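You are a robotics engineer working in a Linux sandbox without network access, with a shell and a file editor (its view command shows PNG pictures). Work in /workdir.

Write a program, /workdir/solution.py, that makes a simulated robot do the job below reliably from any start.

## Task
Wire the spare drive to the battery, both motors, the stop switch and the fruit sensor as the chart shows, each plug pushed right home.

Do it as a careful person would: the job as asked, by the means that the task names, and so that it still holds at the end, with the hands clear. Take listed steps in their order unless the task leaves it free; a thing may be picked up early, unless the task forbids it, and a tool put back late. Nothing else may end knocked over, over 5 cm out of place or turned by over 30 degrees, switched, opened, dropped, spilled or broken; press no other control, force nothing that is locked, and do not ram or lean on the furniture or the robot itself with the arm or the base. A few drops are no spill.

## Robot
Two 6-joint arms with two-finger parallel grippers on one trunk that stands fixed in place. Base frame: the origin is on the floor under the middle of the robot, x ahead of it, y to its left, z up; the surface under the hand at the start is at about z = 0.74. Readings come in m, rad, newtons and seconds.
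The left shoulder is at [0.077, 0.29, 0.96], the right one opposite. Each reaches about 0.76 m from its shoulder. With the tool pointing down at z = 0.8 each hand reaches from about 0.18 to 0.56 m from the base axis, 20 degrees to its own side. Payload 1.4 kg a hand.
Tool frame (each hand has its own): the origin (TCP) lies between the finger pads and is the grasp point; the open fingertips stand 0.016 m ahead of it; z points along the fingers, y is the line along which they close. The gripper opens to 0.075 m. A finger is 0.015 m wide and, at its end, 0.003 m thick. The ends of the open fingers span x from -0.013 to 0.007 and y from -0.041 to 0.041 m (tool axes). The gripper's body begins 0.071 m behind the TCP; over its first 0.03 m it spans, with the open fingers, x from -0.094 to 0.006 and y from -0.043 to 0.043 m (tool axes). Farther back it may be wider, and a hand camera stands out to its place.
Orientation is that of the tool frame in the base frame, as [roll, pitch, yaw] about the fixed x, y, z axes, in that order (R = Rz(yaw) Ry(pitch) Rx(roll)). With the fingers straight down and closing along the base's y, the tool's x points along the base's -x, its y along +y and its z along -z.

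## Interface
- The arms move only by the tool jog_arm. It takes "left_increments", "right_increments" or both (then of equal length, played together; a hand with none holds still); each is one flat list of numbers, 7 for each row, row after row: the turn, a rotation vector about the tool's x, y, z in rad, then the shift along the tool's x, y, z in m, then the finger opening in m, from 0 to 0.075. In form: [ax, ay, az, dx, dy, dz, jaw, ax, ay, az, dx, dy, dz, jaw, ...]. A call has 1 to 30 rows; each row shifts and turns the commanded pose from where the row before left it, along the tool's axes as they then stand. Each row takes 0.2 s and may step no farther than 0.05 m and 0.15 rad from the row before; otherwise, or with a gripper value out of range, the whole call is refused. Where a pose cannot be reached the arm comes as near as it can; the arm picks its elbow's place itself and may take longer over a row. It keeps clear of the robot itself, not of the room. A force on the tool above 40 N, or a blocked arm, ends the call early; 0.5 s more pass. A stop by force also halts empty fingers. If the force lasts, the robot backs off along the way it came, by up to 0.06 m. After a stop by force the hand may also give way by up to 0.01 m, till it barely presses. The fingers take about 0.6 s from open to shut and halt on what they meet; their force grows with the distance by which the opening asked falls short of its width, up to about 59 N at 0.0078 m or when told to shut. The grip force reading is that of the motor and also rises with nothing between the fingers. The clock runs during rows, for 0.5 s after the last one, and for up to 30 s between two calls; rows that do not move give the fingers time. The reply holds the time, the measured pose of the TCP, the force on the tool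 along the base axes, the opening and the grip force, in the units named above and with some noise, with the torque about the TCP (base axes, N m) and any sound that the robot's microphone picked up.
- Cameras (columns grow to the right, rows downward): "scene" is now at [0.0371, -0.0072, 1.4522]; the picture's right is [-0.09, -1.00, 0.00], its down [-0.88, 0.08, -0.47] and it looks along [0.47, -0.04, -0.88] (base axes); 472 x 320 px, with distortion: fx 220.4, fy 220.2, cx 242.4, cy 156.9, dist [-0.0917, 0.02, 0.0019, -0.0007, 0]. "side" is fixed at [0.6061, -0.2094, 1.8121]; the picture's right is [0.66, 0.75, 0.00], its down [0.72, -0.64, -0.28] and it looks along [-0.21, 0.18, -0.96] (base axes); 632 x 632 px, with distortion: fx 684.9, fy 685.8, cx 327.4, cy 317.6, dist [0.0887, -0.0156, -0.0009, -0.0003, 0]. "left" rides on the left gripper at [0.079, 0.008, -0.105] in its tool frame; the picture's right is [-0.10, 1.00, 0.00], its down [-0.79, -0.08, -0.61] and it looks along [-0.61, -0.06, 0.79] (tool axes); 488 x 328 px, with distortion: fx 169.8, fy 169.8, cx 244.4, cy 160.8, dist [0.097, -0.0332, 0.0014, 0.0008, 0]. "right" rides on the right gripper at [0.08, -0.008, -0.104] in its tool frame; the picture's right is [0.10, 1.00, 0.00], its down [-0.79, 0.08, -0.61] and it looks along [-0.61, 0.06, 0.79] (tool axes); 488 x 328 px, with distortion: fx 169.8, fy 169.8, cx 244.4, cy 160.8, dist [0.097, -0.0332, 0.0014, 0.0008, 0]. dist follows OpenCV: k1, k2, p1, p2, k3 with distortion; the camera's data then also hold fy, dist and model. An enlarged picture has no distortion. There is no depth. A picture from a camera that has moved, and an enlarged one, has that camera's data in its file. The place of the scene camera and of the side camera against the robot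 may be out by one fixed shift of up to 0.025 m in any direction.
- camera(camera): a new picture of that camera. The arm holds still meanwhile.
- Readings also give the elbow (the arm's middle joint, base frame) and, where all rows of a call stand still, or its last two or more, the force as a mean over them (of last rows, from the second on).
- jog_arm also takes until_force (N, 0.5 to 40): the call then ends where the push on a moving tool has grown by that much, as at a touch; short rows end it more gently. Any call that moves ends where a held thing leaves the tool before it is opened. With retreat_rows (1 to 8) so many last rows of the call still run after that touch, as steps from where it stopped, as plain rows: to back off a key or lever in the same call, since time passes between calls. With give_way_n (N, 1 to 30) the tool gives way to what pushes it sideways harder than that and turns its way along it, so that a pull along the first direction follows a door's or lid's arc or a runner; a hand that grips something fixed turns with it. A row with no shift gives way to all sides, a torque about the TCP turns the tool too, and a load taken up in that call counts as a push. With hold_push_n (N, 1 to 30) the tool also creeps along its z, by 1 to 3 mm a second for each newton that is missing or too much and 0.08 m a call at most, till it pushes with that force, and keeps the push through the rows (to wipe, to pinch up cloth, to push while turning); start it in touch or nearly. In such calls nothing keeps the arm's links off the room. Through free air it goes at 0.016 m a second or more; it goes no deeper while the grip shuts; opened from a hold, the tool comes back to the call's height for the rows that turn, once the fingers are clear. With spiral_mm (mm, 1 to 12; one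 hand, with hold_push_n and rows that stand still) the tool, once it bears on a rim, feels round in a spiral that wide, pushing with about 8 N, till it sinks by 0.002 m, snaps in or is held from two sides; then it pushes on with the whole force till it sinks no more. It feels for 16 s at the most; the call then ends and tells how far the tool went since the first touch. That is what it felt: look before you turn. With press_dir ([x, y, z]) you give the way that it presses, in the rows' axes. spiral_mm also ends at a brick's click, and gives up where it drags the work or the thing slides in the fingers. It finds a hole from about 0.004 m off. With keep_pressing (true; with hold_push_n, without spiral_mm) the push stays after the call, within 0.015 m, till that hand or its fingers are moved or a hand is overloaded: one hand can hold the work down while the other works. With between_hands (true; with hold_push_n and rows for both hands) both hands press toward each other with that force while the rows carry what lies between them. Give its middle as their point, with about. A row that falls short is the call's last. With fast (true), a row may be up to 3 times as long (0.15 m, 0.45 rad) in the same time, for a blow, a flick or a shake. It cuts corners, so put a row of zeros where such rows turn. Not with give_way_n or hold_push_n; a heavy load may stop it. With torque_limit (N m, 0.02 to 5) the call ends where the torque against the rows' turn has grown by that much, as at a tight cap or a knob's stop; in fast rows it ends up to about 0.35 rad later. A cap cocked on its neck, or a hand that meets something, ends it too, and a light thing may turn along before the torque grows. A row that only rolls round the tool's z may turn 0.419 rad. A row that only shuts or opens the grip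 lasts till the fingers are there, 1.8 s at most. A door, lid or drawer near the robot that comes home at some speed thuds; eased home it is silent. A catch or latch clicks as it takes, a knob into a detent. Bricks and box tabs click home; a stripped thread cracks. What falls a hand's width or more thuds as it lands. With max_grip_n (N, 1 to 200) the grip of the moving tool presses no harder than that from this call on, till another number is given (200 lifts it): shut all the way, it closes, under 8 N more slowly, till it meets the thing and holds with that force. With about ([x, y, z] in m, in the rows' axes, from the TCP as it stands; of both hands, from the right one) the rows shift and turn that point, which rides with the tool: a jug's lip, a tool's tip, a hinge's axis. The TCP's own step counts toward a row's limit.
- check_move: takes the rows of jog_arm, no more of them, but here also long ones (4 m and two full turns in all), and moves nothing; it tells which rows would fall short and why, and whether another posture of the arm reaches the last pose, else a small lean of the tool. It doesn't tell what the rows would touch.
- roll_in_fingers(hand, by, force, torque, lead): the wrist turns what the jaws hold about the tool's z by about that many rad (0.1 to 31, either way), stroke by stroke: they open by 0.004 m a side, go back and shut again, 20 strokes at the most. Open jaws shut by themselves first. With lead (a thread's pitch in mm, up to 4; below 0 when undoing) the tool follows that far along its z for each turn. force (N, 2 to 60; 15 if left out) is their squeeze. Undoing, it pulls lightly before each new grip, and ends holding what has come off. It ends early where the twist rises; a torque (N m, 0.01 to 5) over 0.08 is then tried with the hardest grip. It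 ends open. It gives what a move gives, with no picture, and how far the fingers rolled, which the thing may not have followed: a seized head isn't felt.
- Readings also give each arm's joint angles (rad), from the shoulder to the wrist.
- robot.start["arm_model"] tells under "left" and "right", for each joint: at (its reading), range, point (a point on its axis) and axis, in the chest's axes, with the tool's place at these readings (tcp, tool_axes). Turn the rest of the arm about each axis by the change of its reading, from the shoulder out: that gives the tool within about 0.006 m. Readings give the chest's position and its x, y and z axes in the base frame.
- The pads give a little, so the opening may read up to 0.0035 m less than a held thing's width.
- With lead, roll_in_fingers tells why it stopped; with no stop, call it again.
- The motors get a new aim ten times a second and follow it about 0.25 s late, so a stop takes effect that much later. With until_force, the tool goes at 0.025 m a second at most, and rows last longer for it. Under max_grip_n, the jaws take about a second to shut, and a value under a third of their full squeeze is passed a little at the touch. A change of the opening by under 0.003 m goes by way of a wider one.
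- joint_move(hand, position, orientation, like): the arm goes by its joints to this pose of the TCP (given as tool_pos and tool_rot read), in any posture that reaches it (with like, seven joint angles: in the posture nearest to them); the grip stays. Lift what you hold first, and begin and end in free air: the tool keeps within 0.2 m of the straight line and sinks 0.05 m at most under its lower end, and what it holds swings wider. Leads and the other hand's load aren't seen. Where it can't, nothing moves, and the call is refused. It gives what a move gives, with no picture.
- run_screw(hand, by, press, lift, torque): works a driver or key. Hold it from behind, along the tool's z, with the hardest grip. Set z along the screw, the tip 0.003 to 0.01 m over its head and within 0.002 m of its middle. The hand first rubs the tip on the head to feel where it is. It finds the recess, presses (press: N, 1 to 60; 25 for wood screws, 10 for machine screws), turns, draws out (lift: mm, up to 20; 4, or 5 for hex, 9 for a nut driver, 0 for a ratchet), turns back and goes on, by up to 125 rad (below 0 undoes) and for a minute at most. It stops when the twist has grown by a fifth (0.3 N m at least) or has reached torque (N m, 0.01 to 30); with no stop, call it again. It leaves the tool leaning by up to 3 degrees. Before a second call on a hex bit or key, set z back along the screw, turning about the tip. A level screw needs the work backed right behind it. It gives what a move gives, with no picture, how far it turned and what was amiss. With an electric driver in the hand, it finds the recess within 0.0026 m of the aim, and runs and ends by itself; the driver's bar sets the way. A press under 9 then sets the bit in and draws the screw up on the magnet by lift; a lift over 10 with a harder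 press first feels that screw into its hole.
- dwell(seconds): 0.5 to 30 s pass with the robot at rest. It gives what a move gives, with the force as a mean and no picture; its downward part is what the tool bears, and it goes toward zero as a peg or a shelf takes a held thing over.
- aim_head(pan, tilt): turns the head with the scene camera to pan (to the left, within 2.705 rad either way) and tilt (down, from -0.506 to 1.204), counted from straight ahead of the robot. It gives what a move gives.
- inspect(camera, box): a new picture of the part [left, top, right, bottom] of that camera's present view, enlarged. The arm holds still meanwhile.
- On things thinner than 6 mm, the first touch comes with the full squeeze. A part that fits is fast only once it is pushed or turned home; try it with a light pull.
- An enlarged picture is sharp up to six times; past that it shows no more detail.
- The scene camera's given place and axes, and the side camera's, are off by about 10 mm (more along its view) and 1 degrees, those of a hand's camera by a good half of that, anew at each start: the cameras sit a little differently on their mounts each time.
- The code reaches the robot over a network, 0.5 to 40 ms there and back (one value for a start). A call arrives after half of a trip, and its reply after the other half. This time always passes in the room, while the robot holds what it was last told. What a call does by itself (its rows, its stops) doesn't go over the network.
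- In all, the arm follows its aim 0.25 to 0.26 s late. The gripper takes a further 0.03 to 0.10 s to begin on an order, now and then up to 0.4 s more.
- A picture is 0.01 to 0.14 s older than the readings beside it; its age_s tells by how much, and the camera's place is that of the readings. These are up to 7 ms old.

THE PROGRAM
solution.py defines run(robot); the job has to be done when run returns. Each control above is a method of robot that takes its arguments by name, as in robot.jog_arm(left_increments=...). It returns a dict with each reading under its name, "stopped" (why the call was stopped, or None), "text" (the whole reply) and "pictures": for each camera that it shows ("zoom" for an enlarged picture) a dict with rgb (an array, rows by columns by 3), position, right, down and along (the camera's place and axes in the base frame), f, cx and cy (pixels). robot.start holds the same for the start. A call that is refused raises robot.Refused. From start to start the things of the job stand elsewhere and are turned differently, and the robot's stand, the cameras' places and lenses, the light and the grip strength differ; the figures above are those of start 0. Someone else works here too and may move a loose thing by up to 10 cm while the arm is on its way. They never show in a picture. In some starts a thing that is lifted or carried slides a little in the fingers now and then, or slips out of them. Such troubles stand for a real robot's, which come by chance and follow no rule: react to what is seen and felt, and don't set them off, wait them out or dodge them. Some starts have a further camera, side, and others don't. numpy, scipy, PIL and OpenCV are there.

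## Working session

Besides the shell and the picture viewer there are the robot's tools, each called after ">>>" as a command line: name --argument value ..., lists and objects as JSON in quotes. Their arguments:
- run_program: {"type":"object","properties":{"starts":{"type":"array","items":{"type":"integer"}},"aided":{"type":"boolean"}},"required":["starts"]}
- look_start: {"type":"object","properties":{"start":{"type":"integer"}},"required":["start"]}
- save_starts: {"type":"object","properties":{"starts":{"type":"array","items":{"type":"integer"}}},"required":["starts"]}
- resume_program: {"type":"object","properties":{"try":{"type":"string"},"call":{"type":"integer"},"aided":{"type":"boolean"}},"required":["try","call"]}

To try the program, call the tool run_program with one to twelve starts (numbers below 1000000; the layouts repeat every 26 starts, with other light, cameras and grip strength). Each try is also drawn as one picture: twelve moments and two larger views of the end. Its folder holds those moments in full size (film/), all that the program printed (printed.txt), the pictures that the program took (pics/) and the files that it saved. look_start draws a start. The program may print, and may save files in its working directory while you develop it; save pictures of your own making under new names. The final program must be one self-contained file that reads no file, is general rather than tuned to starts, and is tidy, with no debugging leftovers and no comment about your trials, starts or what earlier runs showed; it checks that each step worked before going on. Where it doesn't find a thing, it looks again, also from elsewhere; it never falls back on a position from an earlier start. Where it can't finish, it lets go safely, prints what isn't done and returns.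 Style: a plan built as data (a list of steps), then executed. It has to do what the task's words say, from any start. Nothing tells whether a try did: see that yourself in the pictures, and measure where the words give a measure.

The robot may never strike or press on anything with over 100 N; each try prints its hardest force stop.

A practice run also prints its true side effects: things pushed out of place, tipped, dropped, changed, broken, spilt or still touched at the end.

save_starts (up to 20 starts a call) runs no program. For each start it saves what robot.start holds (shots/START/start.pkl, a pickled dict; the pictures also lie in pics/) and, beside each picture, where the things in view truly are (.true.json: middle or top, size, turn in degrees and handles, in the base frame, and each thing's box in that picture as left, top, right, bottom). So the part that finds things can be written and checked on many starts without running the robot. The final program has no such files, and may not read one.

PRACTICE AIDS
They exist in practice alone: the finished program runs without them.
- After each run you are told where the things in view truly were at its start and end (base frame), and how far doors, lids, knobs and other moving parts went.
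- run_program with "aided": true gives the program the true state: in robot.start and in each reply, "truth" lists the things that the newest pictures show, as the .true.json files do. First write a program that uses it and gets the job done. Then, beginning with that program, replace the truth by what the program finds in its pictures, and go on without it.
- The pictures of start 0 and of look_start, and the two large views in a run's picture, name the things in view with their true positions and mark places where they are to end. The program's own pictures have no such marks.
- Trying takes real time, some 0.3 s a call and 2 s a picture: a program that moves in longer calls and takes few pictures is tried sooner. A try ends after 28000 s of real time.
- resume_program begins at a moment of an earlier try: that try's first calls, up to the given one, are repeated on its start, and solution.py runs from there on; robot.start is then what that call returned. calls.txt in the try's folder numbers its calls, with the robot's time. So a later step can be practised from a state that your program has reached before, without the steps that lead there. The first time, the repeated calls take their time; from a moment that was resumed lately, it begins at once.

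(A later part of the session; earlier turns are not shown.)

```bash
cd /workdir && cat src/f_survey.py src/g_plan.py
```

```text
# ---------------------------------------------------------------- the table from above

HEAD_AIMS = [(0.0, 1.05), (0.15, 1.1), (-0.15, 1.0)]
MAP_X = np.arange(TABLE_FRONT, 0.08, 0.001)
MAP_Y = np.arange(-TABLE_HALF_WIDTH, TABLE_HALF_WIDTH, 0.001)
STRIPS = np.array_split(MAP_Y, 4)
ALONG_PLUG = np.arange(-0.03, 0.0251, 0.002)
HOME_WITHIN = 0.002

# A loose plug; `covered` lists the places along it where another lead lies over it.
Plug = namedtuple("Plug", "colour pose covered")
# The loose plugs, the gap before each plug in a socket, and for each lead a map of where it lies.
Survey = namedtuple("Survey", "loose gaps leads")
# The points of a cable from above, and at each the colour of the lead that lies over it, if any.
Course = namedtuple("Course", "points under")


def seated(socket, short=0.0):
    """The pose of a plug in this socket that is `short` of home."""
    return shift(*SOCKETS[socket].place) @ shift(-PLUG_HALF[0] - short)


def sight_gap(view, camera, colours, socket):
    """How far the plug in this socket is from home, or None if there is none in it."""
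    guess = inv(camera) @ seated(socket, 0.002)
    doubt = np.array([0.25, 0.01, 0.01, 0.003, 0.0002, 0.0001])
    found = find_plug(view, colours, COLOUR_AT[socket], guess, doubt)
    if found is None:
        return None
    x, y, z = (inv(seated(socket)) @ camera @ found)[:3, 3]
    return -x if np.hypot(y, z) < 0.003 else None


def flatten(view, camera, maps, strip, height):
    """The colour maps of a strip of the table from straight above, for things at this height."""
    spots = np.stack(np.broadcast_arrays(MAP_X[:, None], strip[None], height), axis=-1)
    pixels = view.pixels(apply(inv(camera), spots))
    shown = view.shows(pixels) & (abs(strip) < TABLE_HALF_WIDTH)
    return {name: sample(image, pixels) * shown for name, image in maps.items()}


def spot_plugs(view, camera, maps, strip):
    """The plugs on this strip of the table, each with how surely it is one."""
    wider = np.arange(strip[0] - 0.02, strip[-1] + 0.02, 0.001)
    flat = flatten(view, camera, maps, wider, PLUG_HALF[2])
    headings = [turn(z=angle) for angle in np.linspace(0, 2 * np.pi, 36, endpoint=False)]
    doubt = np.array([0.2, 0.1, 0.15, 0.004, 0.002, 0.0015])
    boot = np.outer(np.arange(-0.024, -0.015, 0.002), [1, 0, 0])
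    top = np.interp(ALONG_PLUG, [-0.025, -0.017, -0.015, 0.015, 0.017], [3, 6, 9, 9, 3]) * 1e-3
    ridge = np.column_stack([ALONG_PLUG, 0 * top, top])

    def at(image, plugs, points):
        return sample(image, view.pixels(np.array([apply(plug, points) for plug in plugs])))

    found = []
    for colour in LEAD_COLOURS:
        others = other_leads(maps, colour)
        cover = cv2.GaussianBlur(flat[colour], (0, 0), 6)
        peaks = (cover > 0.4) & (cover == cv2.dilate(cover, np.ones((15, 15))))
        for row, column in sorted(zip(*np.nonzero(peaks)), key=lambda peak: -cover[peak])[:5]:
            spot = inv(camera) @ shift(MAP_X[row], wider[column], PLUG_HALF[2])
            trials = [spot @ heading @ shift(along)
                      for heading in headings for along in (-0.006, 0, 0.006)]
            fits = (at(maps["black"] + others / 2, trials, boot).mean(axis=1)
                    + 2 * at(maps[colour] + others / 2, trials,
                             corners(0, [0.011, 0.004, 0.004])).mean(axis=1))
            plug, score = search_plug(view, maps, colour, trials[np.argmax(fits)], doubt)
            if score > 0.35:
                covered = ALONG_PLUG[at(others, [plug], ridge)[0] > 0.7]
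                found.append((score, Plug(colour, camera @ plug, covered)))
    return found


def likeliest(found, gaps):
    """The surest of these finds, so that no lead has more than two plugs."""
    loose = []
    for _, plug in sorted(found, key=lambda entry: -entry[0]):
        same = [other.pose[:3, 3] for other in loose if other.colour == plug.colour]
        count = len(same) + sum(COLOUR_AT[socket] == plug.colour for socket in gaps)
        if count < 2 and all(norm(place - plug.pose[:3, 3]) > 0.015 for place in same):
            loose.append(plug)
    return loose


def trace(leads, colour, first, last):
    """A cable's course between two places, as the cheapest way over the maps of the leads."""
    shares = np.array([cv2.blur(leads[name], (2, 2))[::2, ::2] for name in LEAD_COLOURS])
    own = shares[LEAD_COLOURS.index(colour)]
    costs = 1 + 2 * (1 - own) + 15 * np.maximum(1 - shares.sum(axis=0), 0)
    cells = np.arange(own.size).reshape(own.shape)
    sources = np.tile(cells[:-1, 1:-1].ravel(), 4)
    steps = np.repeat([(0, 1), (1, -1), (1, 0), (1, 1)], len(sources) // 4, axis=0)
    targets = sources + steps @ [own.shape[1], 1]
    weights = (costs.flat[sources] + costs.flat[targets]) * norm(steps, axis=1)
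    places = np.array(list(product(MAP_X[::2], MAP_Y[::2])))
    start, end = [np.argmin(norm(places[sources] - place[:2], axis=1)) for place in (first, last)]
    graph = coo_matrix((weights, (sources, targets)), shape=(own.size, own.size))
    before = dijkstra(graph, directed=False, indices=sources[end], return_predecessors=True)[1]
    path = [sources[start]]
    while before[path[-1]] >= 0:
        path.append(before[path[-1]])
    along = shares.reshape(len(shares), -1)[:, path]
    hidden = (own.flat[path] < 0.15) & (along.max(axis=0) > 0.6)
    return Course(places[path], np.where(hidden, np.array(LEAD_COLOURS)[along.argmax(axis=0)], ""))


class Overview:
    """The head's camera, placed in the bench frame by the row of units."""

    def __init__(self, robot):
        self.camera = Camera(robot, "scene")
        for pan, tilt in HEAD_AIMS:
            robot.aim_head(pan=pan, tilt=tilt)
            whole = self.camera.look()
            guess = shift(-0.53, 0, -TABLE_Z) @ whole.told_pose
            self.place = match_colours(whole, guess, np.array([5, 5, 20, 40, 70, 10]) * 1e-3)
            views = [self.look(corners((0, y, 0.04), [0, 0.16, 0.04])) for y in (0.26, 0, -0.28)]
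            self.place, sockets = locate_camera(views, self.place, guess, spread(0.03, 1), SOCKETS,
                                                WIDE_SEARCH)
            if len(sockets) >= 7:
                self.bench = shift(*(whole.told_pose @ inv(self.place))[:2, 3], TABLE_Z)
                self.colours = Colours(whole, self.place)
                return
        raise Setback("the row of units is not in sight")

    def look(self, points):
        return self.camera.look(apply(inv(self.place), points))

    def gap_at(self, socket, view):
        """The gap before the plug in this socket; looks closer unless it is plainly home."""
        short = sight_gap(view, self.place, self.colours, socket)
        if short is None or short > HOME_WITHIN / 2:
            view = self.look(apply(seated(socket), corners(0, 0.03)))
            short = sight_gap(view, self.place, self.colours, socket)
        return short

    def survey(self, filled):
        """Looks at the sockets that should be `filled`, and at everything on the table."""
        views = [self.look(corners((MAP_X.mean(), strip.mean(), 0.01), [0.175, 0.18, 0.01]))
                 for strip in STRIPS]
        ends = [strip[-1] for strip in STRIPS]
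        gaps = {socket: self.gap_at(socket, views[np.searchsorted(ends, SOCKETS[socket].place[1])])
                for socket in sorted(filled)}
        gaps = {socket: short for socket, short in gaps.items() if short is not None}
        found, flats = [], []
        for view, strip in zip(views, STRIPS):
            mask_standing(view, self.place, gaps)
            maps = self.colours.maps(view.rgb)
            flats.append(flatten(view, self.place, maps, strip, 0.003))
            found += spot_plugs(view, self.place, maps, strip)
        leads = {colour: np.hstack([flat[colour] for flat in flats]) for colour in LEAD_COLOURS}
        return Survey(likeliest(found, gaps), gaps, leads)


def mask_standing(view, camera, gaps):
    """Hides the units and the plugs in their sockets."""
    boxes = [corners((low + high) / 2, (high - low) / 2) for low, high in zip(BOX_LOW, BOX_HIGH)]
    for points in boxes + [apply(seated(*entry), corners(0, PLUG_HALF)) for entry in gaps.items()]:
        view.mask_out(apply(inv(camera), points), 0.001)

# ---------------------------------------------------------------- choosing grasps and places

PUSH_LEAN = np.radians(40)  # a plug gripped with this lean can be pushed into any socket
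GRIP_AHEAD = 0.009  # how far a gripped plug's middle is ahead of the tool's
HOVER = 0.07
ARM_SPAN = 0.68
DRAW_OUT = 0.5  # how far from its port a lead's right plug is drawn

# Where a plug may be laid down: x, y, heading.
SPOTS = np.reshape(np.meshgrid(np.arange(-0.2, -0.075, 0.01), np.arange(-0.52, 0.5, 0.02),
                               np.radians(np.arange(-90, 91, 15))), (3, -1))

# A finger in sections from its tip up: z, x of its front edge, thickness.
FINGER_SECTIONS = np.array([(16, -6, 3), (1, -19, 5), (-20, -35, 11), (-34, -51, 17),
                            (-44, -70, 22), (-52, -94, 29), (-71, -94, 30)]) * 1e-3
FINGER_SKIN = np.array([
    (x, y, z) for z in np.arange(0.016, -0.072, -0.006)
    for front, thickness in [[np.interp(-z, -FINGER_SECTIONS[:, 0], FINGER_SECTIONS[:, k])
                              for k in (1, 2)]]
    for x in np.linspace(front, 0.007, 2 + int(-front / 0.012)) for y in (0, thickness)])
BODY_SKIN = np.array([
    *product(np.linspace(-0.094, 0.006, 7), (-0.045, 0, 0.045), (-0.071, -0.086, -0.101)),
    *product((0.02, 0.04, 0.062, 0.08, 0.098), (-0.022, 0, 0.022), (-0.088, -0.105, -0.122))])

# A way to grip: the tool in the plug's frame, the opening, the part of the plug that the fingers
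# need free, and whether the plug can be inserted like that.
Grasp = namedtuple("Grasp", "cost tool opening span inserts")
# What a hand is to do with a plug. `spot` is where to lay it down, if only for want of better.
Move = namedtuple("Move", "cost action hand plug grasp socket spot")


def list_grasps():
    """From the plain grasp to those that are skewed, tipped sideways or off the plug's middle."""
    grasps = []
    for skew, roll, lean, along in product((0, -15, 15, -30, 30, -45, 45), (0, -12, 12, -24, 24),
                                           (40, 25, 10), (0, 0.012)):
        cost = abs(skew) / 20 + abs(roll) / 10 + (40 - lean) / 15 + 100 * along
        skew, roll, lean = np.radians([skew, roll, lean])
        opening = max(0.025 if roll else 0.028, 0.022 / np.cos(skew) + 0.018 * abs(np.tan(skew)))
        behind = GRIP_AHEAD * np.sin(lean) / np.sin(PUSH_LEAN)
        tool = turn(z=skew) @ turn(x=roll) @ hand_pose((-behind, 0, 0), 0, lean)
        tips = apply(tool, np.concatenate(on_fingers(FINGER_SKIN, opening)))
        lowest = 0.001 if roll else 0.0045
        tool = shift(along, 0, lowest - PLUG_HALF[2] - tips[:, 2].min()) @ tool
        span = (along - 0.009 - 0.008 * np.tan(lean), along + 0.008)
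        grasps.append(Grasp(cost, tool, opening, span, along == 0 and lean == PUSH_LEAN))
    return sorted(grasps, key=lambda grasp: grasp.cost)


GRASPS = list_grasps()
PLAIN = GRASPS[0]


def level(plug):
    """The plug's pose less its roll."""
    x, y, z = plug[:3, 0]
    return shift(*plug[:3, 3]) @ turn(z=np.arctan2(y, x)) @ turn(y=-np.arcsin(z))


def squared(grasp):
    """The tool in the plug's frame once the closing fingers have turned the plug square."""
    square = Rotation.align_vectors([[0, 1, 0]], [grasp.tool[:3, 1]])[0].as_matrix()
    along = shift(np.mean(grasp.span))
    tool = along @ pose(square) @ inv(along) @ grasp.tool
    return shift(y=-tool[1, 3]) @ tool


def grasp_pose(plug, grasp):
    """The tool's pose for this grasp, with the fingertips kept off the table."""
    tool = level(plug) @ grasp.tool
    tips = apply(tool, np.concatenate(on_fingers(FINGER_SKIN[:4], grasp.opening)))
    return shift(z=max(0, 0.001 - tips[:, 2].min())) @ tool


def raised(tool, height):
    """The tool drawn up between its fingers, so that they pass nothing beside them."""
    across = tool[:3, 1]
    return shift(*height * unit_length([0, 0, 1] - across[2] * across)) @ tool


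def clearance(tool, opening, plugs):
    """How near the gripper comes to the units and to the plugs at these poses."""
    points = apply(tool, np.concatenate(on_fingers(FINGER_SKIN, opening) + [BODY_SKIN]))
    outside = [np.maximum(BOX_LOW[:, None] - points, points - BOX_HIGH[:, None])]
    outside += [abs(apply(inv(plug), points)[None] + [0.003, 0, 0]) - PLUG_HALF - [0.007, 0, 0]
                for plug in plugs]
    return norm(np.maximum(np.concatenate(outside), 0), axis=-1).min()


def place_of(plug):
    return plug.pose[:3, 3]


def obstacles(survey, but):
    return ([plug.pose for plug in survey.loose if plug is not but]
            + [seated(*entry) for entry in survey.gaps.items()])


def cheapest(moves):
    return min(filter(None, moves), key=lambda move: move.cost, default=None)


class Planner:
    """Chooses the next move on the table as a survey shows it, and avoids what has `failed`."""

    def __init__(self, hands, survey, failed):
        self.hands, self.survey, self.failed = hands, survey, failed

    def loose(self, colour):
        """The loose plugs of a lead, from right to left."""
        plugs = [plug for plug in self.survey.loose if plug.colour == colour]
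        return sorted(plugs, key=lambda plug: place_of(plug)[1])

    def servers(self, socket):
        """The hands that can push a plug into this socket, the nearer one first."""
        hands = [hand for hand in self.hands if
                 all(hand.reaches(seated(socket, short) @ PLAIN.tool) for short in (-0.01, 0.04))]
        return sorted(hands, key=lambda hand: hand.stretch(SOCKETS[socket].place))

    def grasp(self, hand, plug, to_insert=False, also=()):
        """The plainest grasp of this plug that the hand reaches without touching anything else."""
        if hand.stretch(place_of(plug)) > ARM_SPAN:
            return None
        plugs = [other for other in obstacles(self.survey, plug) + list(also)
                 if norm(other[:3, 3] - place_of(plug)) < 0.22]
        failed = [move.grasp for move in self.failed
                  if move.hand is hand and norm(place_of(move.plug) - place_of(plug)) < 0.01]
        for grasp in GRASPS:
            covered = (grasp.span[0] < plug.covered) & (plug.covered < grasp.span[1])
            if (covered.any() or to_insert and not grasp.inserts
                    or any(grasp is other for other in failed)):
                continue
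            tool = grasp_pose(plug.pose, grasp)
            if (all(clearance(raised(tool, height), grasp.opening, plugs) > 0.0025
                    for height in (0, 0.015, 0.03, 0.05, HOVER))
                    and hand.reaches(tool) and hand.reaches(raised(tool, HOVER))):
                return grasp
        return None

    def spot(self, hand, plug, grasp, takers, near):
        """A bare place `near` another to which the hand can bring a plug for one of `takers`."""
        survey = self.survey
        others = sum(image for colour, image in survey.leads.items() if colour != plug.colour)
        room = cv2.distanceTransform((others < 0.5).astype(np.uint8), cv2.DIST_L2, 3) * 0.001
        ends = [place_of(other) for other in self.loose(plug.colour) if other is not plug]
        anchors = [seated(socket, 0.025)[:3, 3] for socket in survey.gaps
                   if COLOUR_AT[socket] == plug.colour]
        x, y, heading = SPOTS
        places = np.column_stack([x, y, 0 * x + PLUG_HALF[2]])
        ways = np.column_stack([np.cos(heading), np.sin(heading), 0 * x])
        free = np.min([room[np.searchsorted(MAP_X, x + along * ways[:, 0]),
                            np.searchsorted(MAP_Y, y + along * ways[:, 1])]
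                       for along in (-0.025, -0.01, 0.005, 0.018)], axis=0)
        costs = 4 * norm(places - near, axis=1) + 60 * np.maximum(0.022 - free, 0)
        costs += 10 * np.maximum(TABLE_FRONT + 0.06 - (x - 0.08 * ways[:, 0]), 0)
        for end in ends + anchors:
            costs -= 0.4 * (unit_length(places - end) * ways).sum(axis=1)
        for anchor in anchors:
            costs[norm(places - 0.06 * ways - anchor, axis=1) > CABLE_LENGTH - 0.08] = np.inf
        costs[norm(places - place_of(plug), axis=1) < 0.04] = np.inf
        plugs = obstacles(survey, plug)
        for index in np.argsort(costs)[:np.isfinite(costs).sum()]:
            spot = shift(*places[index]) @ turn(z=heading[index])
            able = [taker for taker in takers if taker.stretch(places[index]) < ARM_SPAN]
            if (able and hand.stretch(places[index]) < ARM_SPAN
                    and clearance(spot @ PLAIN.tool, 0.04, plugs) > 0.008
                    and clearance(spot @ squared(grasp), 0.03, plugs) > 0.005
                    and hand.reaches(spot @ squared(grasp))
                    and any(all(taker.reaches(spot @ turn(z=skew) @ PLAIN.tool)
                                for skew in (-0.15, 0.15)) for taker in able)):
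                return spot
        return None

    def relay(self, plug, takers, near):
        """The cheapest way to lay a plug down `near` a place, if possible for one of `takers`."""
        grasps = [(hand, self.grasp(hand, plug)) for hand in self.hands]
        grasps = sorted([pair for pair in grasps if pair[1]], key=lambda pair: pair[1].cost)
        for (extra, able), (hand, grasp) in product([(3, takers), (9, self.hands)], grasps):
            spot = self.spot(hand, plug, grasp, able, near)
            if spot is not None:
                return Move(grasp.cost + extra, "lay_down", hand, plug, grasp, None, spot)
        return None

    def insertion(self, plug, socket):
        """The move that inserts this plug, or else one that prepares for that."""
        moves, takers = [], self.servers(socket)
        for rank, hand in enumerate(takers):
            grasp = self.grasp(hand, plug, to_insert=True)
            if grasp:
                moves.append(Move(grasp.cost + rank, "insert", hand, plug, grasp, socket, None))
        halfway = (place_of(plug) + SOCKETS[socket].place) / 2
        return cheapest(moves) or self.relay(plug, takers, [-0.13, halfway[1], 0])

    def clearing(self, move):
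        """The move that fetches out a plug which this insertion would shut in, if there is one."""
        blocking = [seated(move.socket), seated(move.socket, 0.03)]
        for plug in self.survey.loose:
            if (plug is not move.plug and norm(place_of(plug) - SOCKETS[move.socket].place) < 0.08
                    and not any(self.grasp(hand, plug, True, blocking) for hand in self.hands)):
                return self.relay(plug, self.hands, place_of(plug))
        return None

    def wiring(self, colour, sockets):
        """The next move for this lead. Its left plug goes to its left socket, and the end that
        pushes less cable toward the other one goes first."""
        for socket in sockets:
            if self.survey.gaps.get(socket, 0) > HOME_WITHIN:
                plug = Plug(colour, seated(socket, self.survey.gaps[socket]), np.zeros(0))
                return cheapest(Move(0, "press_home", hand, plug, PLAIN, socket, None)
                                for hand in self.servers(socket))
        free = sorted(set(sockets) - set(self.survey.gaps), key=lambda name: SOCKETS[name].place[1])
        plugs, moves = self.loose(colour), []
        for plug, socket in (zip if len(plugs) == len(free) else product)(plugs, free):
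            slack = sum(max(0, norm(place_of(other) - place_of(plug))
                            - norm(place_of(other) - SOCKETS[socket].place))
                        for other in plugs if other is not plug)
            move = self.insertion(plug, socket)
            moves.append(move and move._replace(cost=move.cost + 20 * slack))
        move = cheapest(moves)
        if move and move.action == "insert":
            spot = self.spot(move.hand, move.plug, move.grasp, self.hands, place_of(move.plug))
            return self.clearing(move) or move._replace(spot=spot)
        return move

    def drawing(self, colour, port):
        """The move that draws a lead to the right until its left plug has come to its port."""
        plugs, hand, port_y = self.loose(colour), self.hands[1], SOCKETS[port].place[1]
        if len(plugs) < 2 or place_of(plugs[1])[1] < port_y + 0.03:
            return None
        grasp = self.grasp(hand, plugs[0])
        near = [place_of(plugs[0])[0], port_y - DRAW_OUT, 0]
        spot = grasp and self.spot(hand, plugs[0], grasp, [hand], near)
        return None if spot is None else Move(0, "draw", hand, plugs[0], grasp, port, spot)
```

```bash
cd /workdir && cat src/h_work.py devrun.py mk.sh lg.sh dev.py sv.py
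```

```text
# ---------------------------------------------------------------- handling plugs

CARRY_HEIGHT = 0.075
PIN_LENGTH = PIN_TIP - PLUG_HALF[0]
ENTERING_FORCES = (3, 5, 7, 8, 8)
SEATING_FORCES = (14, 18, 23)


def grip_width(roll):
    """The opening read with a plug that stands in the fingers rolled by so much."""
    core = 2 * (PLUG_HALF[1] - PLUG_ROUNDING) * (abs(np.cos(roll)) + abs(np.sin(roll)))
    return core + 2 * PLUG_ROUNDING - 0.001


class Worker:
    """Carries out one move. `held` is the plug's pose in the tool's frame."""

    def __init__(self, move, free_sockets):
        self.move, self.hand, self.free_sockets = move, move.hand, free_sockets
        self.colour = move.plug.colour
        self.held = None

    def take(self):
        """Comes down on the plug, looking at it anew on the way, and grips it."""
        hand, plug, grasp = self.hand, self.move.plug.pose, self.move.grasp
        hand.jaw = grasp.opening
        hand.come_to(raised(grasp_pose(plug, grasp), HOVER))
        doubt = np.array([0.2, 0.1, 0.12, 0.007, 0.007, 0.003])
        for height, within in ((0.03, 0.004), (0.016, 0.002), (0, 0.0015)):
            plug = hand.sight_plug(self.colour, plug, doubt)
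            if plug is None:
                raise Setback(f"the {self.colour} plug is not where it was seen")
            doubt = np.array([0.1, 0.05, 0.05, 0.003, 0.002, 0.002])
            hand.settle(raised(grasp_pose(plug, grasp), height), within)
        hand.grip(0)
        roll = (gap(hand.tool @ inv(squared(grasp)), plug)[0] + np.pi / 4) % (np.pi / 2) - np.pi / 4
        width = hand.read("grip_width")
        if not 0.013 < width < grip_width(roll) + 0.002:
            raise Setback(f"the fingers did not shut on the {self.colour} plug alone")
        self.held = inv(squared(grasp)) @ turn(x=roll if width > grip_width(0.15) else 0)

    def check_hold(self, doubt=spread(0.05, 0.003)):
        """Sees how the plug sits in the fingers now."""
        hand = self.hand
        for scale in (1, 3) if hand.read("grip_width") > 0.012 else ():
            plug = hand.sight_plug(self.colour, hand.tool @ self.held, scale * doubt)
            if plug is not None:
                self.held = inv(hand.tool) @ plug
                return
        raise Setback(f"the {self.colour} plug is not properly in the fingers")

    def tool_for(self, plug):
        """The tool's pose, with its fingers side by side, that puts the plug in line with this."""
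        axis = self.held[:3, 0]
        up = unit_length(np.cross(axis, [0, 1, 0]))
        return plug @ inv(pose(np.column_stack([axis, np.cross(up, axis), up]), self.held[:3, 3]))

    def carry(self, goal):
        """Draws the plug out from under what lies on it, lifts it and brings it to this pose."""
        hand, path = self.hand, []
        plug = level(hand.tool @ self.held)
        if (self.move.plug.covered > 0).any():
            path.append(shift(*-0.03 * plug[:3, 0]) @ raised(hand.tool, 0.003))
        path.append(raised(path[-1] if path else hand.tool, 0.02))
        x, y, _ = apply(path[-1] @ self.held, [-0.025, 0, 0])
        lifted = pose(plug[:3, :3], (min(x, CLEAR_OF_ROW), y, CARRY_HEIGHT))
        hand.move(*path, self.tool_for(lifted), self.tool_for(goal))

    def set_down(self, spot):
        self.hand.move(self.tool_for(pose(spot[:3, :3], (*spot[:2, 3], CARRY_HEIGHT))))
        self.hand.settle(self.tool_for(shift(z=0.002) @ spot), 0.003)
        self.let_go()

    def let_go(self):
        hand = self.hand
        hand.relax()
        hand.grip(max(hand.jaw, PLAIN.opening))
        self.held = None
        hand.move(raised(hand.tool, 0.03))

    def give_up(self):
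        """Lets go of the plug safely: in its socket, at its spot, or else on the table below."""
        hand = self.hand
        hand.relax()
        if self.held is not None and hand.read("grip_width") > 0.012 and not self.is_in():
            plug = level(hand.tool @ self.held)
            x, y, _ = plug[:3, 3]
            below = pose(plug[:3, :3], (min(x, CLEAR_OF_ROW), y, PLUG_HALF[2]))
            for spot in (self.move.spot, below)[self.move.spot is None:]:
                with suppress(Setback):
                    hand.relax()
                    hand.move(shift(min(0, CLEAR_OF_ROW - x)) @ hand.tool)
                    return self.set_down(spot)
        self.let_go()

    def pin(self):
        """How deep the pin's tip is in the socket, and how far from its middle in y and z."""
        tip = apply(self.hand.tool @ self.held, [PIN_TIP, 0, 0]) - SOCKETS[self.move.socket].place
        return tip[0], tip[1:]

    def is_in(self):
        return self.move.socket is not None and self.pin()[0] > PIN_LENGTH / 2

    def at_depth(self, depth):
        return self.tool_for(seated(self.move.socket, PIN_LENGTH - depth))

    def face_socket(self):
        """Makes sure where the hand is before the socket."""
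        hand = self.hand
        views = hand.look_at_row()
        for doubt, reaches in (spread(0.02, 0.005), NEAR_SEARCH), (spread(0.03, 0.01), WIDE_SEARCH):
            hand.drift = np.eye(4)
            if self.move.socket in hand.take_bearings(views, self.free_sockets, doubt, reaches):
                return
        hand.drift = np.eye(4)
        raise Setback(f"the {self.move.socket} is not in sight")

    def sight_pin(self):
        self.hand.take_bearings([self.hand.look()], self.free_sockets, spread(0.008, 0.002))
        return self.pin()

    def push(self, depth, force, **options):
        """Draws the pin to this depth and adds a force to it, given in the bench's axes."""
        hand = self.hand
        angles = hand.solve(self.at_depth(depth), hand.angles)[0]
        hand.press(angles, apply(self.held, [PIN_TIP, 0, 0]), force @ hand.tool[:3, :3], **options)

    def creep_up(self):
        """Brings the pin up to the socket in short steps, so that no joint has to turn back."""
        for depth in (-0.018, -0.012, -0.007):
            self.hand.move(self.at_depth(depth))
        self.check_hold()
        depth, aside = self.sight_pin()
        for _ in range(10):
            ahead = min(depth + 0.003, 0.002) if norm(aside) < 0.002 else min(depth, -0.001)
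            self.hand.move(self.at_depth(ahead))
            depth, aside = self.pin()
            if depth > 0.0005 and norm(aside) < 0.0025:
                return

    def enter(self):
        """Presses the pin lightly into the socket's mouth; tells whether it has gone in."""
        depth, aside = self.sight_pin()
        for force in ENTERING_FORCES:
            if norm(aside) > 0.0045:
                break
            inward = -0.6 * aside / max(norm(aside), 0.0015)
            self.push(max(depth, 0) + 0.003, force * np.r_[1, inward])
            depth, aside = self.sight_pin()
            if depth > 0.0028 and norm(aside) < 0.001:
                return True
        return False

    def seat(self):
        """Pushes the plug home, harder each time until it snaps in or is seen to be there."""
        way = [float(part) for part in self.held[:3, 0]]
        for force in SEATING_FORCES:
            with suppress(Setback):
                self.push(PIN_LENGTH, np.array([11, 0, 0]), rest=8, hold_push_n=force,
                          press_dir=way, keep_pressing=True)
            if "snap" in self.hand.reply["text"]:
                return True
            self.hand.relax()
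            self.check_hold()
            if self.sight_pin()[0] > PIN_LENGTH - 0.001:
                break
        return self.is_in()

    def insert(self):
        hand, socket = self.hand, self.move.socket
        self.carry(shift(CLEAR_OF_ROW, SOCKETS[socket].place[1], CARRY_HEIGHT))
        self.check_hold(np.array([0.12, 0.12, 0.05, 0.004, 0.002, 0.003]))
        home = self.at_depth(PIN_LENGTH)
        if clearance(home, 0.016, []) < 0.001 or not hand.reaches(home):
            raise Setback(f"the {self.colour} plug sits askew in the fingers")
        for _ in range(4):
            hand.move(self.at_depth(-0.025))
            self.face_socket()
            self.creep_up()
            if self.enter() and self.seat():
                return self.let_go()
            hand.relax()
        raise Setback(f"the {self.colour} plug does not enter the {socket}")

    def press_home(self):
        self.check_hold()
        self.hand.take_bearings(self.hand.look_at_row(), self.free_sockets, spread(0.02, 0.005))
        self.seat()
        self.let_go()

    def lay_down(self):
        self.carry(shift(z=CARRY_HEIGHT - PLUG_HALF[2]) @ self.move.spot)
        self.set_down(self.move.spot)

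    def draw(self):
        spot = self.move.spot
        end = SOCKETS[self.move.socket].place[1] - DRAW_OUT
        self.carry(pose(spot[:3, :3], (spot[0, 3], min(end, spot[1, 3]), CARRY_HEIGHT)))
        self.set_down(spot)


# ---------------------------------------------------------------- the job

MOVES_PER_LEAD = 10


class Job:
    """The steps of the plan. `tried` holds the sockets that a plug has been brought to."""

    def __init__(self, robot):
        self.robot = robot
        self.hands = [Hand(robot, "left"), Hand(robot, "right")]
        self.overview, self.survey = None, None
        self.tried, self.failed = set(), []

    def find_bench(self):
        for hand in self.hands:
            hand.move(hand.waypoint(GATE), hand.waypoint(PARKING))
        self.overview = Overview(self.robot)

    def calibrate(self):
        for hand in self.hands:
            hand.calibrate(self.overview.bench)
            hand.park()

    def planner(self):
        self.survey = self.survey or self.overview.survey(self.tried)
        return Planner(self.hands, self.survey, self.failed)

    def draw_over(self, colour, port, unit):
        for _ in range(3):
            move = self.planner().drawing(colour, port)
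            if move is None or self.perform(move):
                return

    def wire(self, colour, *sockets):
        for _ in range(MOVES_PER_LEAD):
            move = self.planner().wiring(colour, sockets)
            if move is None:
                return
            self.perform(move)

    def perform(self, move):
        """Carries out a move and parks the hand; tells whether the move went as planned."""
        worker = Worker(move, set(SOCKETS) - set(self.survey.gaps))
        self.survey = None
        if move.action == "insert":
            self.tried.add(move.socket)
        try:
            worker.take()
            getattr(worker, move.action)()
        except Setback as setback:
            print(f"Trying again: {setback}.")
            self.failed.append(move)
            with suppress(Setback):
                worker.give_up()
        for _ in range(3):
            with suppress(Setback):
                move.hand.park()
                return not any(move is other for other in self.failed)
        raise Setback(f"the {move.hand.side} hand cannot get clear of the table")

    def report(self):
        gaps = self.planner().survey.gaps
        undone = [socket for socket in SOCKETS if gaps.get(socket, 1) > HOME_WITHIN]
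        print(f"Not done: no plug is home in the {', '.join(undone)}." if undone else
              "All ten plugs are home.")


PLAN = [("find_bench",), ("calibrate",),
        *[("draw_over", *line) for line in CHART[2:]],
        *[("wire", *line) for line in CHART * 2],
        ("report",)]


def run(robot):
    job = Job(robot)
    try:
        for name, *arguments in PLAN:
            getattr(job, name)(*arguments)
    except Setback as setback:
        print(f"Not done: the wiring is unfinished, as {setback}.")

# ======== dev logging
import pickle,time,traceback,builtins
np.set_printoptions(precision=4, suppress=True, linewidth=170)
LOG=[];TXT=[];T0=time.process_time();CUR={}
def say(*a): TXT.append(' '.join(str(x) for x in a))
def print(*a): say('PRINT',*a);CUR.setdefault('p',[]).append(' '.join(str(x) for x in a)[:70])
def six(P): g=gap(np.eye(4),P);return np.r_[np.degrees(g[:3]),g[3:]*1e3].round(1)
def pk(v): return dict(jpg=cv2.imencode('.jpg',v.rgb.astype(np.uint8)[...,::-1],[1,97,cv2.IMWRITE_JPEG_SAMPLING_FACTOR,cv2.IMWRITE_JPEG_SAMPLING_FACTOR_444])[1],f=v.f,centre=v.centre,blind=cv2.imencode('.png',v.blind)[1])
def wrap(owner,name,after=None,before=None):
    f=owner[name] if isinstance(owner,dict) else getattr(owner,name)
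    def g(*a,**k):
        if before: before(*a,**k)
        r=f(*a,**k)
        if after: after(r,*a,**k)
        return r
    if isinstance(owner,dict): owner[name]=g
    else: setattr(owner,name,g)
GL=globals()
def _sp(r,*a): CUR['score']=r[1]
def _fp(r,*a): CUR['share']=r[1];CUR['fit']=r[0]
wrap(GL,'search_plug',_sp);wrap(GL,'fit_plug',_fp)
def _find(r,view,colours,colour,guess,doubt):
    LOG.append(dict(k='plug',n=len(TXT),colour=colour,guess=guess,doubt=doubt,found=r,fit=CUR.get('fit'),score=CUR['score'],share=CUR.get('share'),tint=colours.tint,**pk(view)))
    if r is None or CUR['score']<.75 or CUR['share']<.7: say('    weak find',len(LOG)-1,colour,'%.2f %.2f'%(CUR['score'],CUR.get('share',0)),r is not None)
wrap(GL,'find_plug',_find)
def _loc(r,views,camera,prior,doubt,names,reaches):
    CUR['ns']=len(r[1])
    if CUR.get('rows'): LOG.append(dict(k='row',n=len(TXT),views=[pk(v) for v in views],guess=prior,doubt=doubt,names=set(names),found=r[0],sockets=r[1]))
wrap(GL,'locate_camera',_loc)
def _cal(r,h,b):
    say('cal',h.side,len(h.fixes),np.degrees(h.errors[:9]).round(1),(h.errors[9:12]*1e3).round(1),h.errors[12:]);CUR['rows']=h.side=='right'
wrap(Hand,'calibrate',_cal)
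def _take(h,reply):
    CUR['t']=reply.get('time_s',0)
    for l in reply.get('text','').split('\n'):
        if any(w in l for w in('sound','heard','click','thud','stopped')): say('   TEXT',l)
wrap(Arm,'take_in',before=_take)
def _sur(r,ov,filled):
    say('survey t=%.0f cpu=%.0f'%(CUR['t'],time.process_time()-T0),[round(float(v)*1e3,1) for v in r.gaps.values()],set(filled)-set(r.gaps) or '',len(r.loose),'MISSING' if len(r.loose)+len(r.gaps)<10 else '')
    LOG.append(dict(k='survey',n=len(TXT),loose=[tuple(p) for p in r.loose],gaps=r.gaps,place=ov.place,tint=ov.colours.tint,views=CUR.pop('tiles'),leads={k:cv2.imencode('.png',(v*255).astype(np.uint8))[1] for k,v in r.leads.items()}))
wrap(Overview,'survey',_sur)
wrap(GL,'spot_plugs',before=lambda view,camera,maps,strip:CUR.setdefault('tiles',[]).append(pk(view)))
def _perf(job,m):
    LOG.append(dict(k='hands',bench=job.hands[0].rough_bench,errors=[h.errors for h in job.hands]))
    say('MOVE call',CUR.get('calls'),m.action,m.hand.side,m.plug.colour,six(m.plug.pose).round().astype(int),'cov',(m.plug.covered*1e3).round().astype(int),'grasp %.1f'%m.grasp.cost,'->',m.socket,None if m.spot is None else six(m.spot)[2:5].round().astype(int));CUR['moves']=CUR.get('moves','')+(m.plug.colour[0].upper() if m.action=='insert' else m.plug.colour[0])
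wrap(Job,'perform',before=_perf)
wrap(Hand,'sight_plug',lambda r,h,c,g,d:CUR.get('taking') and r is not None and say('   plug',six(r),'tool z %.1f'%(h.tool[2,3]*1e3)))
wrap(Worker,'take',lambda r,w,*a:(CUR.update(taking=0),say('   gripped',w.hand.read('grip_width'),six(w.hand.tool)[3:])),lambda *a:CUR.update(taking=1))
def _pin(w): d,a=w.pin();return (np.r_[d,a]*1e3).round(1)
wrap(Worker,'sight_pin',lambda r,w:say('   pin',CUR['pre'],'->',_pin(w),'F',w.hand.read('ft_force'),CUR['ns']),lambda w:CUR.update(pre=_pin(w)))
wrap(Worker,'face_socket',lambda r,w:say('   pin face',CUR['pre'],'->',_pin(w),CUR['ns']),lambda w:CUR.update(pre=_pin(w)))
wrap(Worker,'check_hold',lambda r,w,*a:say('   pin held',six(w.held@PLAIN.tool)))
wrap(Worker,'creep_up',lambda r,w:say('   pin creep',CUR.pop('steps')),lambda w:CUR.update(steps=[],w=w))
wrap(Hand,'move',lambda r,h,*a,**k:'steps' in CUR and CUR['steps'].append(_pin(CUR['w']).tolist()))
wrap(Worker,'push',before=lambda w,d,f,**k:say('   push',f.round(1),k.get('hold_push_n','')))
wrap(Worker,'enter',lambda r,w:r or say('   NO ENTRY'))
wrap(Worker,'let_go',before=lambda w:CUR.update(taking=0))
wrap(Worker,'give_up',before=lambda w:CUR.pop('steps',0))
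wrap(Arm,'relax',lambda r,h:norm(h.read('ft_force'))>4 and say('   relaxed',h.read('ft_force')))
_run=run
class Counted:
    def __init__(s,r): s.r=r
    def __getattr__(s,n):
        f=getattr(s.r,n)
        if not callable(f) or n=='Refused': return f
        def g(**k): CUR['calls']=CUR.get('calls',0)+1;return f(**k)
        return g
def run(robot):
    try: _run(Counted(robot))
    except Exception: say(traceback.format_exc());builtins.print(traceback.format_exc()[-600:])
    LOG.append(dict(k='start',start={k:v for k,v in robot.start.items() if k!='pictures'}))
    pickle.dump(LOG,open('log.pkl','wb'));open('log.txt','w').write('\n'.join('%d %s'%x for x in enumerate(TXT)))
    builtins.print('moves',CUR.get('moves'),'cpu %.0f'%(time.process_time()-T0),'calls',CUR.get('calls'),[p.replace('Trying again: the ','')[:45] for p in CUR.get('p',[])][-7:])
#!/bin/bash
cat src/[a-h]_*.py devrun.py $1 > solution.py
#!/bin/bash
grep -v "  pin\|  push\|relaxed\|weak find\|   plug \|gripped\|heard: snap" runs/$(printf %03d $1)_start$2/log.txt | sed 's/Trying again: //;s/(the readings are.*//;s/  */ /g' | cut -c1-150 | sed -n "${3:-1,100}p"
import glob,pickle,time
exec(''.join(open(f).read() for f in sorted(glob.glob('/workdir/src/[a-h]_*.py'))))
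from ld import *
np.set_printoptions(precision=4, suppress=True, linewidth=170)
def mkview(p):
    p=dict(p)
    if 'dist' in p:
        K=np.array([[p['f'],0,p['cx']],[0,p['fy'],p['cy']],[0,0,1]]);K2=K.copy();K2[1,1]=K[0,0]
        v0=cv2.undistort(np.full(p['rgb'].shape[:2],255,np.uint8),K,np.array(p['dist']),None,K2)
        p['rgb']=cv2.undistort(p['rgb'],K,np.array(p['dist']),None,K2)
        v=View(p);v.blind[cv2.erode(v0,np.ones((9,9)))<255]=1;return v
    return View(p)
def toolpose(st,side): return pose(Rotation.from_euler('xyz',st[side+'_tool_rot']).as_matrix(),st[side+'_tool_pos'])
def maskfingers(v,jaw,mount):
    parts=[[(x,s*(jaw/2+y),z) for x,y,z in [(.007,0,.016),(-.005,0,.016),(.007,.003,.016),(.008,.008,-.01),(.008,0,-.07),(-.07,0,-.06),(.008,.032,-.065),(-.07,.032,-.065)]] for s in(1,-1)]
    parts.append([(x,y,z) for x in(-.09,.008) for y in(-.07,.07) for z in(-.06,-.12)])
    for p in parts: v.mask_out(apply(inv(mount),p),0.02)
def drawrow(v,T):
    im=v.rgb.astype(np.uint8).copy();im[v.blind>0]//=2
    for p in v.pixels(apply(inv(T),sight_outlines(v,T,.002).points)): cv2.circle(im,tuple(int(round(a)) for a in p),0,(255,0,255),-1)
    for s in SOCKETS.values():
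        p=v.pixels(apply(inv(T),s.place));cv2.circle(im,tuple(int(round(a)) for a in p),1,(0,255,0),-1)
    return im
def rdeg(A,B): return np.degrees(Rotation.from_matrix(A[:3,:3]@B[:3,:3].T).as_rotvec()).round(1)
def ev(e):
    v=View.__new__(View);v.rgb=cv2.imdecode(e['jpg'],1)[...,::-1].astype(np.float32);v.f=e['f'];v.centre=e['centre'];v.blind=cv2.imdecode(e['blind'],0);return v
def drawplug(v,P,im=None,col=(255,0,255),k=2):
    if im is None: im=cv2.resize(v.rgb.astype(np.uint8),None,fx=k,fy=k,interpolation=cv2.INTER_CUBIC)
    for part in plug_outlines(inv(P)[:3,3]):
        for p in v.pixels(apply(P,part[0])): cv2.circle(im,tuple(int(round((a+.5)*k-.5)) for a in p),1,col,-1)
    return im
def crop(im,v,P,k=2,r=150):
    c=(v.pixels(P[:3,3])*k).astype(int);im=np.pad(im,((r,r),(r,r),(0,0)));c=np.clip(c,0,np.array(im.shape[1::-1])-2*r)
    return im[c[1]:c[1]+2*r,c[0]:c[0]+2*r]
def six(P): g=gap(np.eye(4),P);return np.r_[np.degrees(g[:3]),g[3:]*1e3].round(1)
def topview(e,k=1.3,label=True):
    X=np.arange(0.06,-0.28,-0.001/k);Y=np.arange(0.6,-0.6,-0.001/k);im=np.zeros((len(X),len(Y),3),np.uint8)
    vs=[ev(v) for v in e['views']]
    for v,cols in zip(vs[::-1],np.array_split(np.arange(len(Y)),len(vs))):
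        P=np.stack(np.broadcast_arrays(X[:,None],Y[cols][None],0.008),-1);im[:,cols]=sample(v.rgb,v.pixels(apply(inv(e['place']),P)))
    px=lambda p:(int((0.6-p[1])*1000*k),int((0.06-p[0])*1000*k))
    for c,P,cov in e['loose']:
        q=apply(P,[(.015,.011,0),(.028,0,0),(.015,-.011,0),(-.015,-.011,0),(-.015,.011,0)]);cv2.polylines(im,[np.array([px(p) for p in q])],True,(255,0,255),1)
    if label: cv2.putText(im,str(e["n"]),(5,20),0,.7,(255,255,255),2)
    return im
def mkcolours(tint):
    class V:
        rgb=np.ones((4,4,3),np.float32)*np.array(tint*TABLE_RGB,np.float32)
        def pixels(s,p): return p[...,:2]*0+1
        def shows(s,p): return np.ones(p.shape[:-1],bool)
    return Colours(V(),np.eye(4))
def resurvey(e,C):
    found=[]
    for v,strip in zip(e['views'],STRIPS):
        v=ev(v);found+=spot_plugs(v,e['place'],C.maps(v.rgb),strip)
    return found
def getleads(e): return {k:(cv2.imdecode(v,0)/255).astype(np.float32) for k,v in e['leads'].items()}
def mksurvey(e): return Survey([Plug(*p) for p in e['loose']],e['gaps'],getleads(e))
from dev import *
import sys
# usage: sv.py RUN S:a-b S:a-b ...   (survey indices)
ims=[]
for arg in sys.argv[2:]:
    s,_,r=arg.partition(':');L=load(int(sys.argv[1]),int(s));S=[e for e in L if e['k']=='survey']
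    txt=open('runs/%03d_start%s/log.txt'%(int(sys.argv[1]),s)).read().split('\n')
    idx=range(len(S)) if not r else [i for p in r.split(',') for i in range(int(p.split('-')[0]),min(len(S),int(p.split('-')[-1])+1))]
    for i in idx:
        e=S[i];im=topview(e,1.0,False);im=cv2.resize(im,None,fx=.43,fy=.43,interpolation=cv2.INTER_AREA)
        nxt=txt[e['n']].split() if e['n']<len(txt) else []
        end=S[i+1]['n'] if i+1<len(S) else len(txt)
        bad=any('PRINT' in l for l in txt[e['n']:end])
        t='%s:%d n%d %s %s'%(s,i,e['n'],' '.join(nxt[4:7]) if 'MOVE' in nxt else '','FAIL' if bad else '')
        cv2.putText(im,t,(3,142),0,.42,(0,0,0),3);cv2.putText(im,t,(3,142),0,.42,(255,255,255),1);ims.append(im)
save(ims,3)
```

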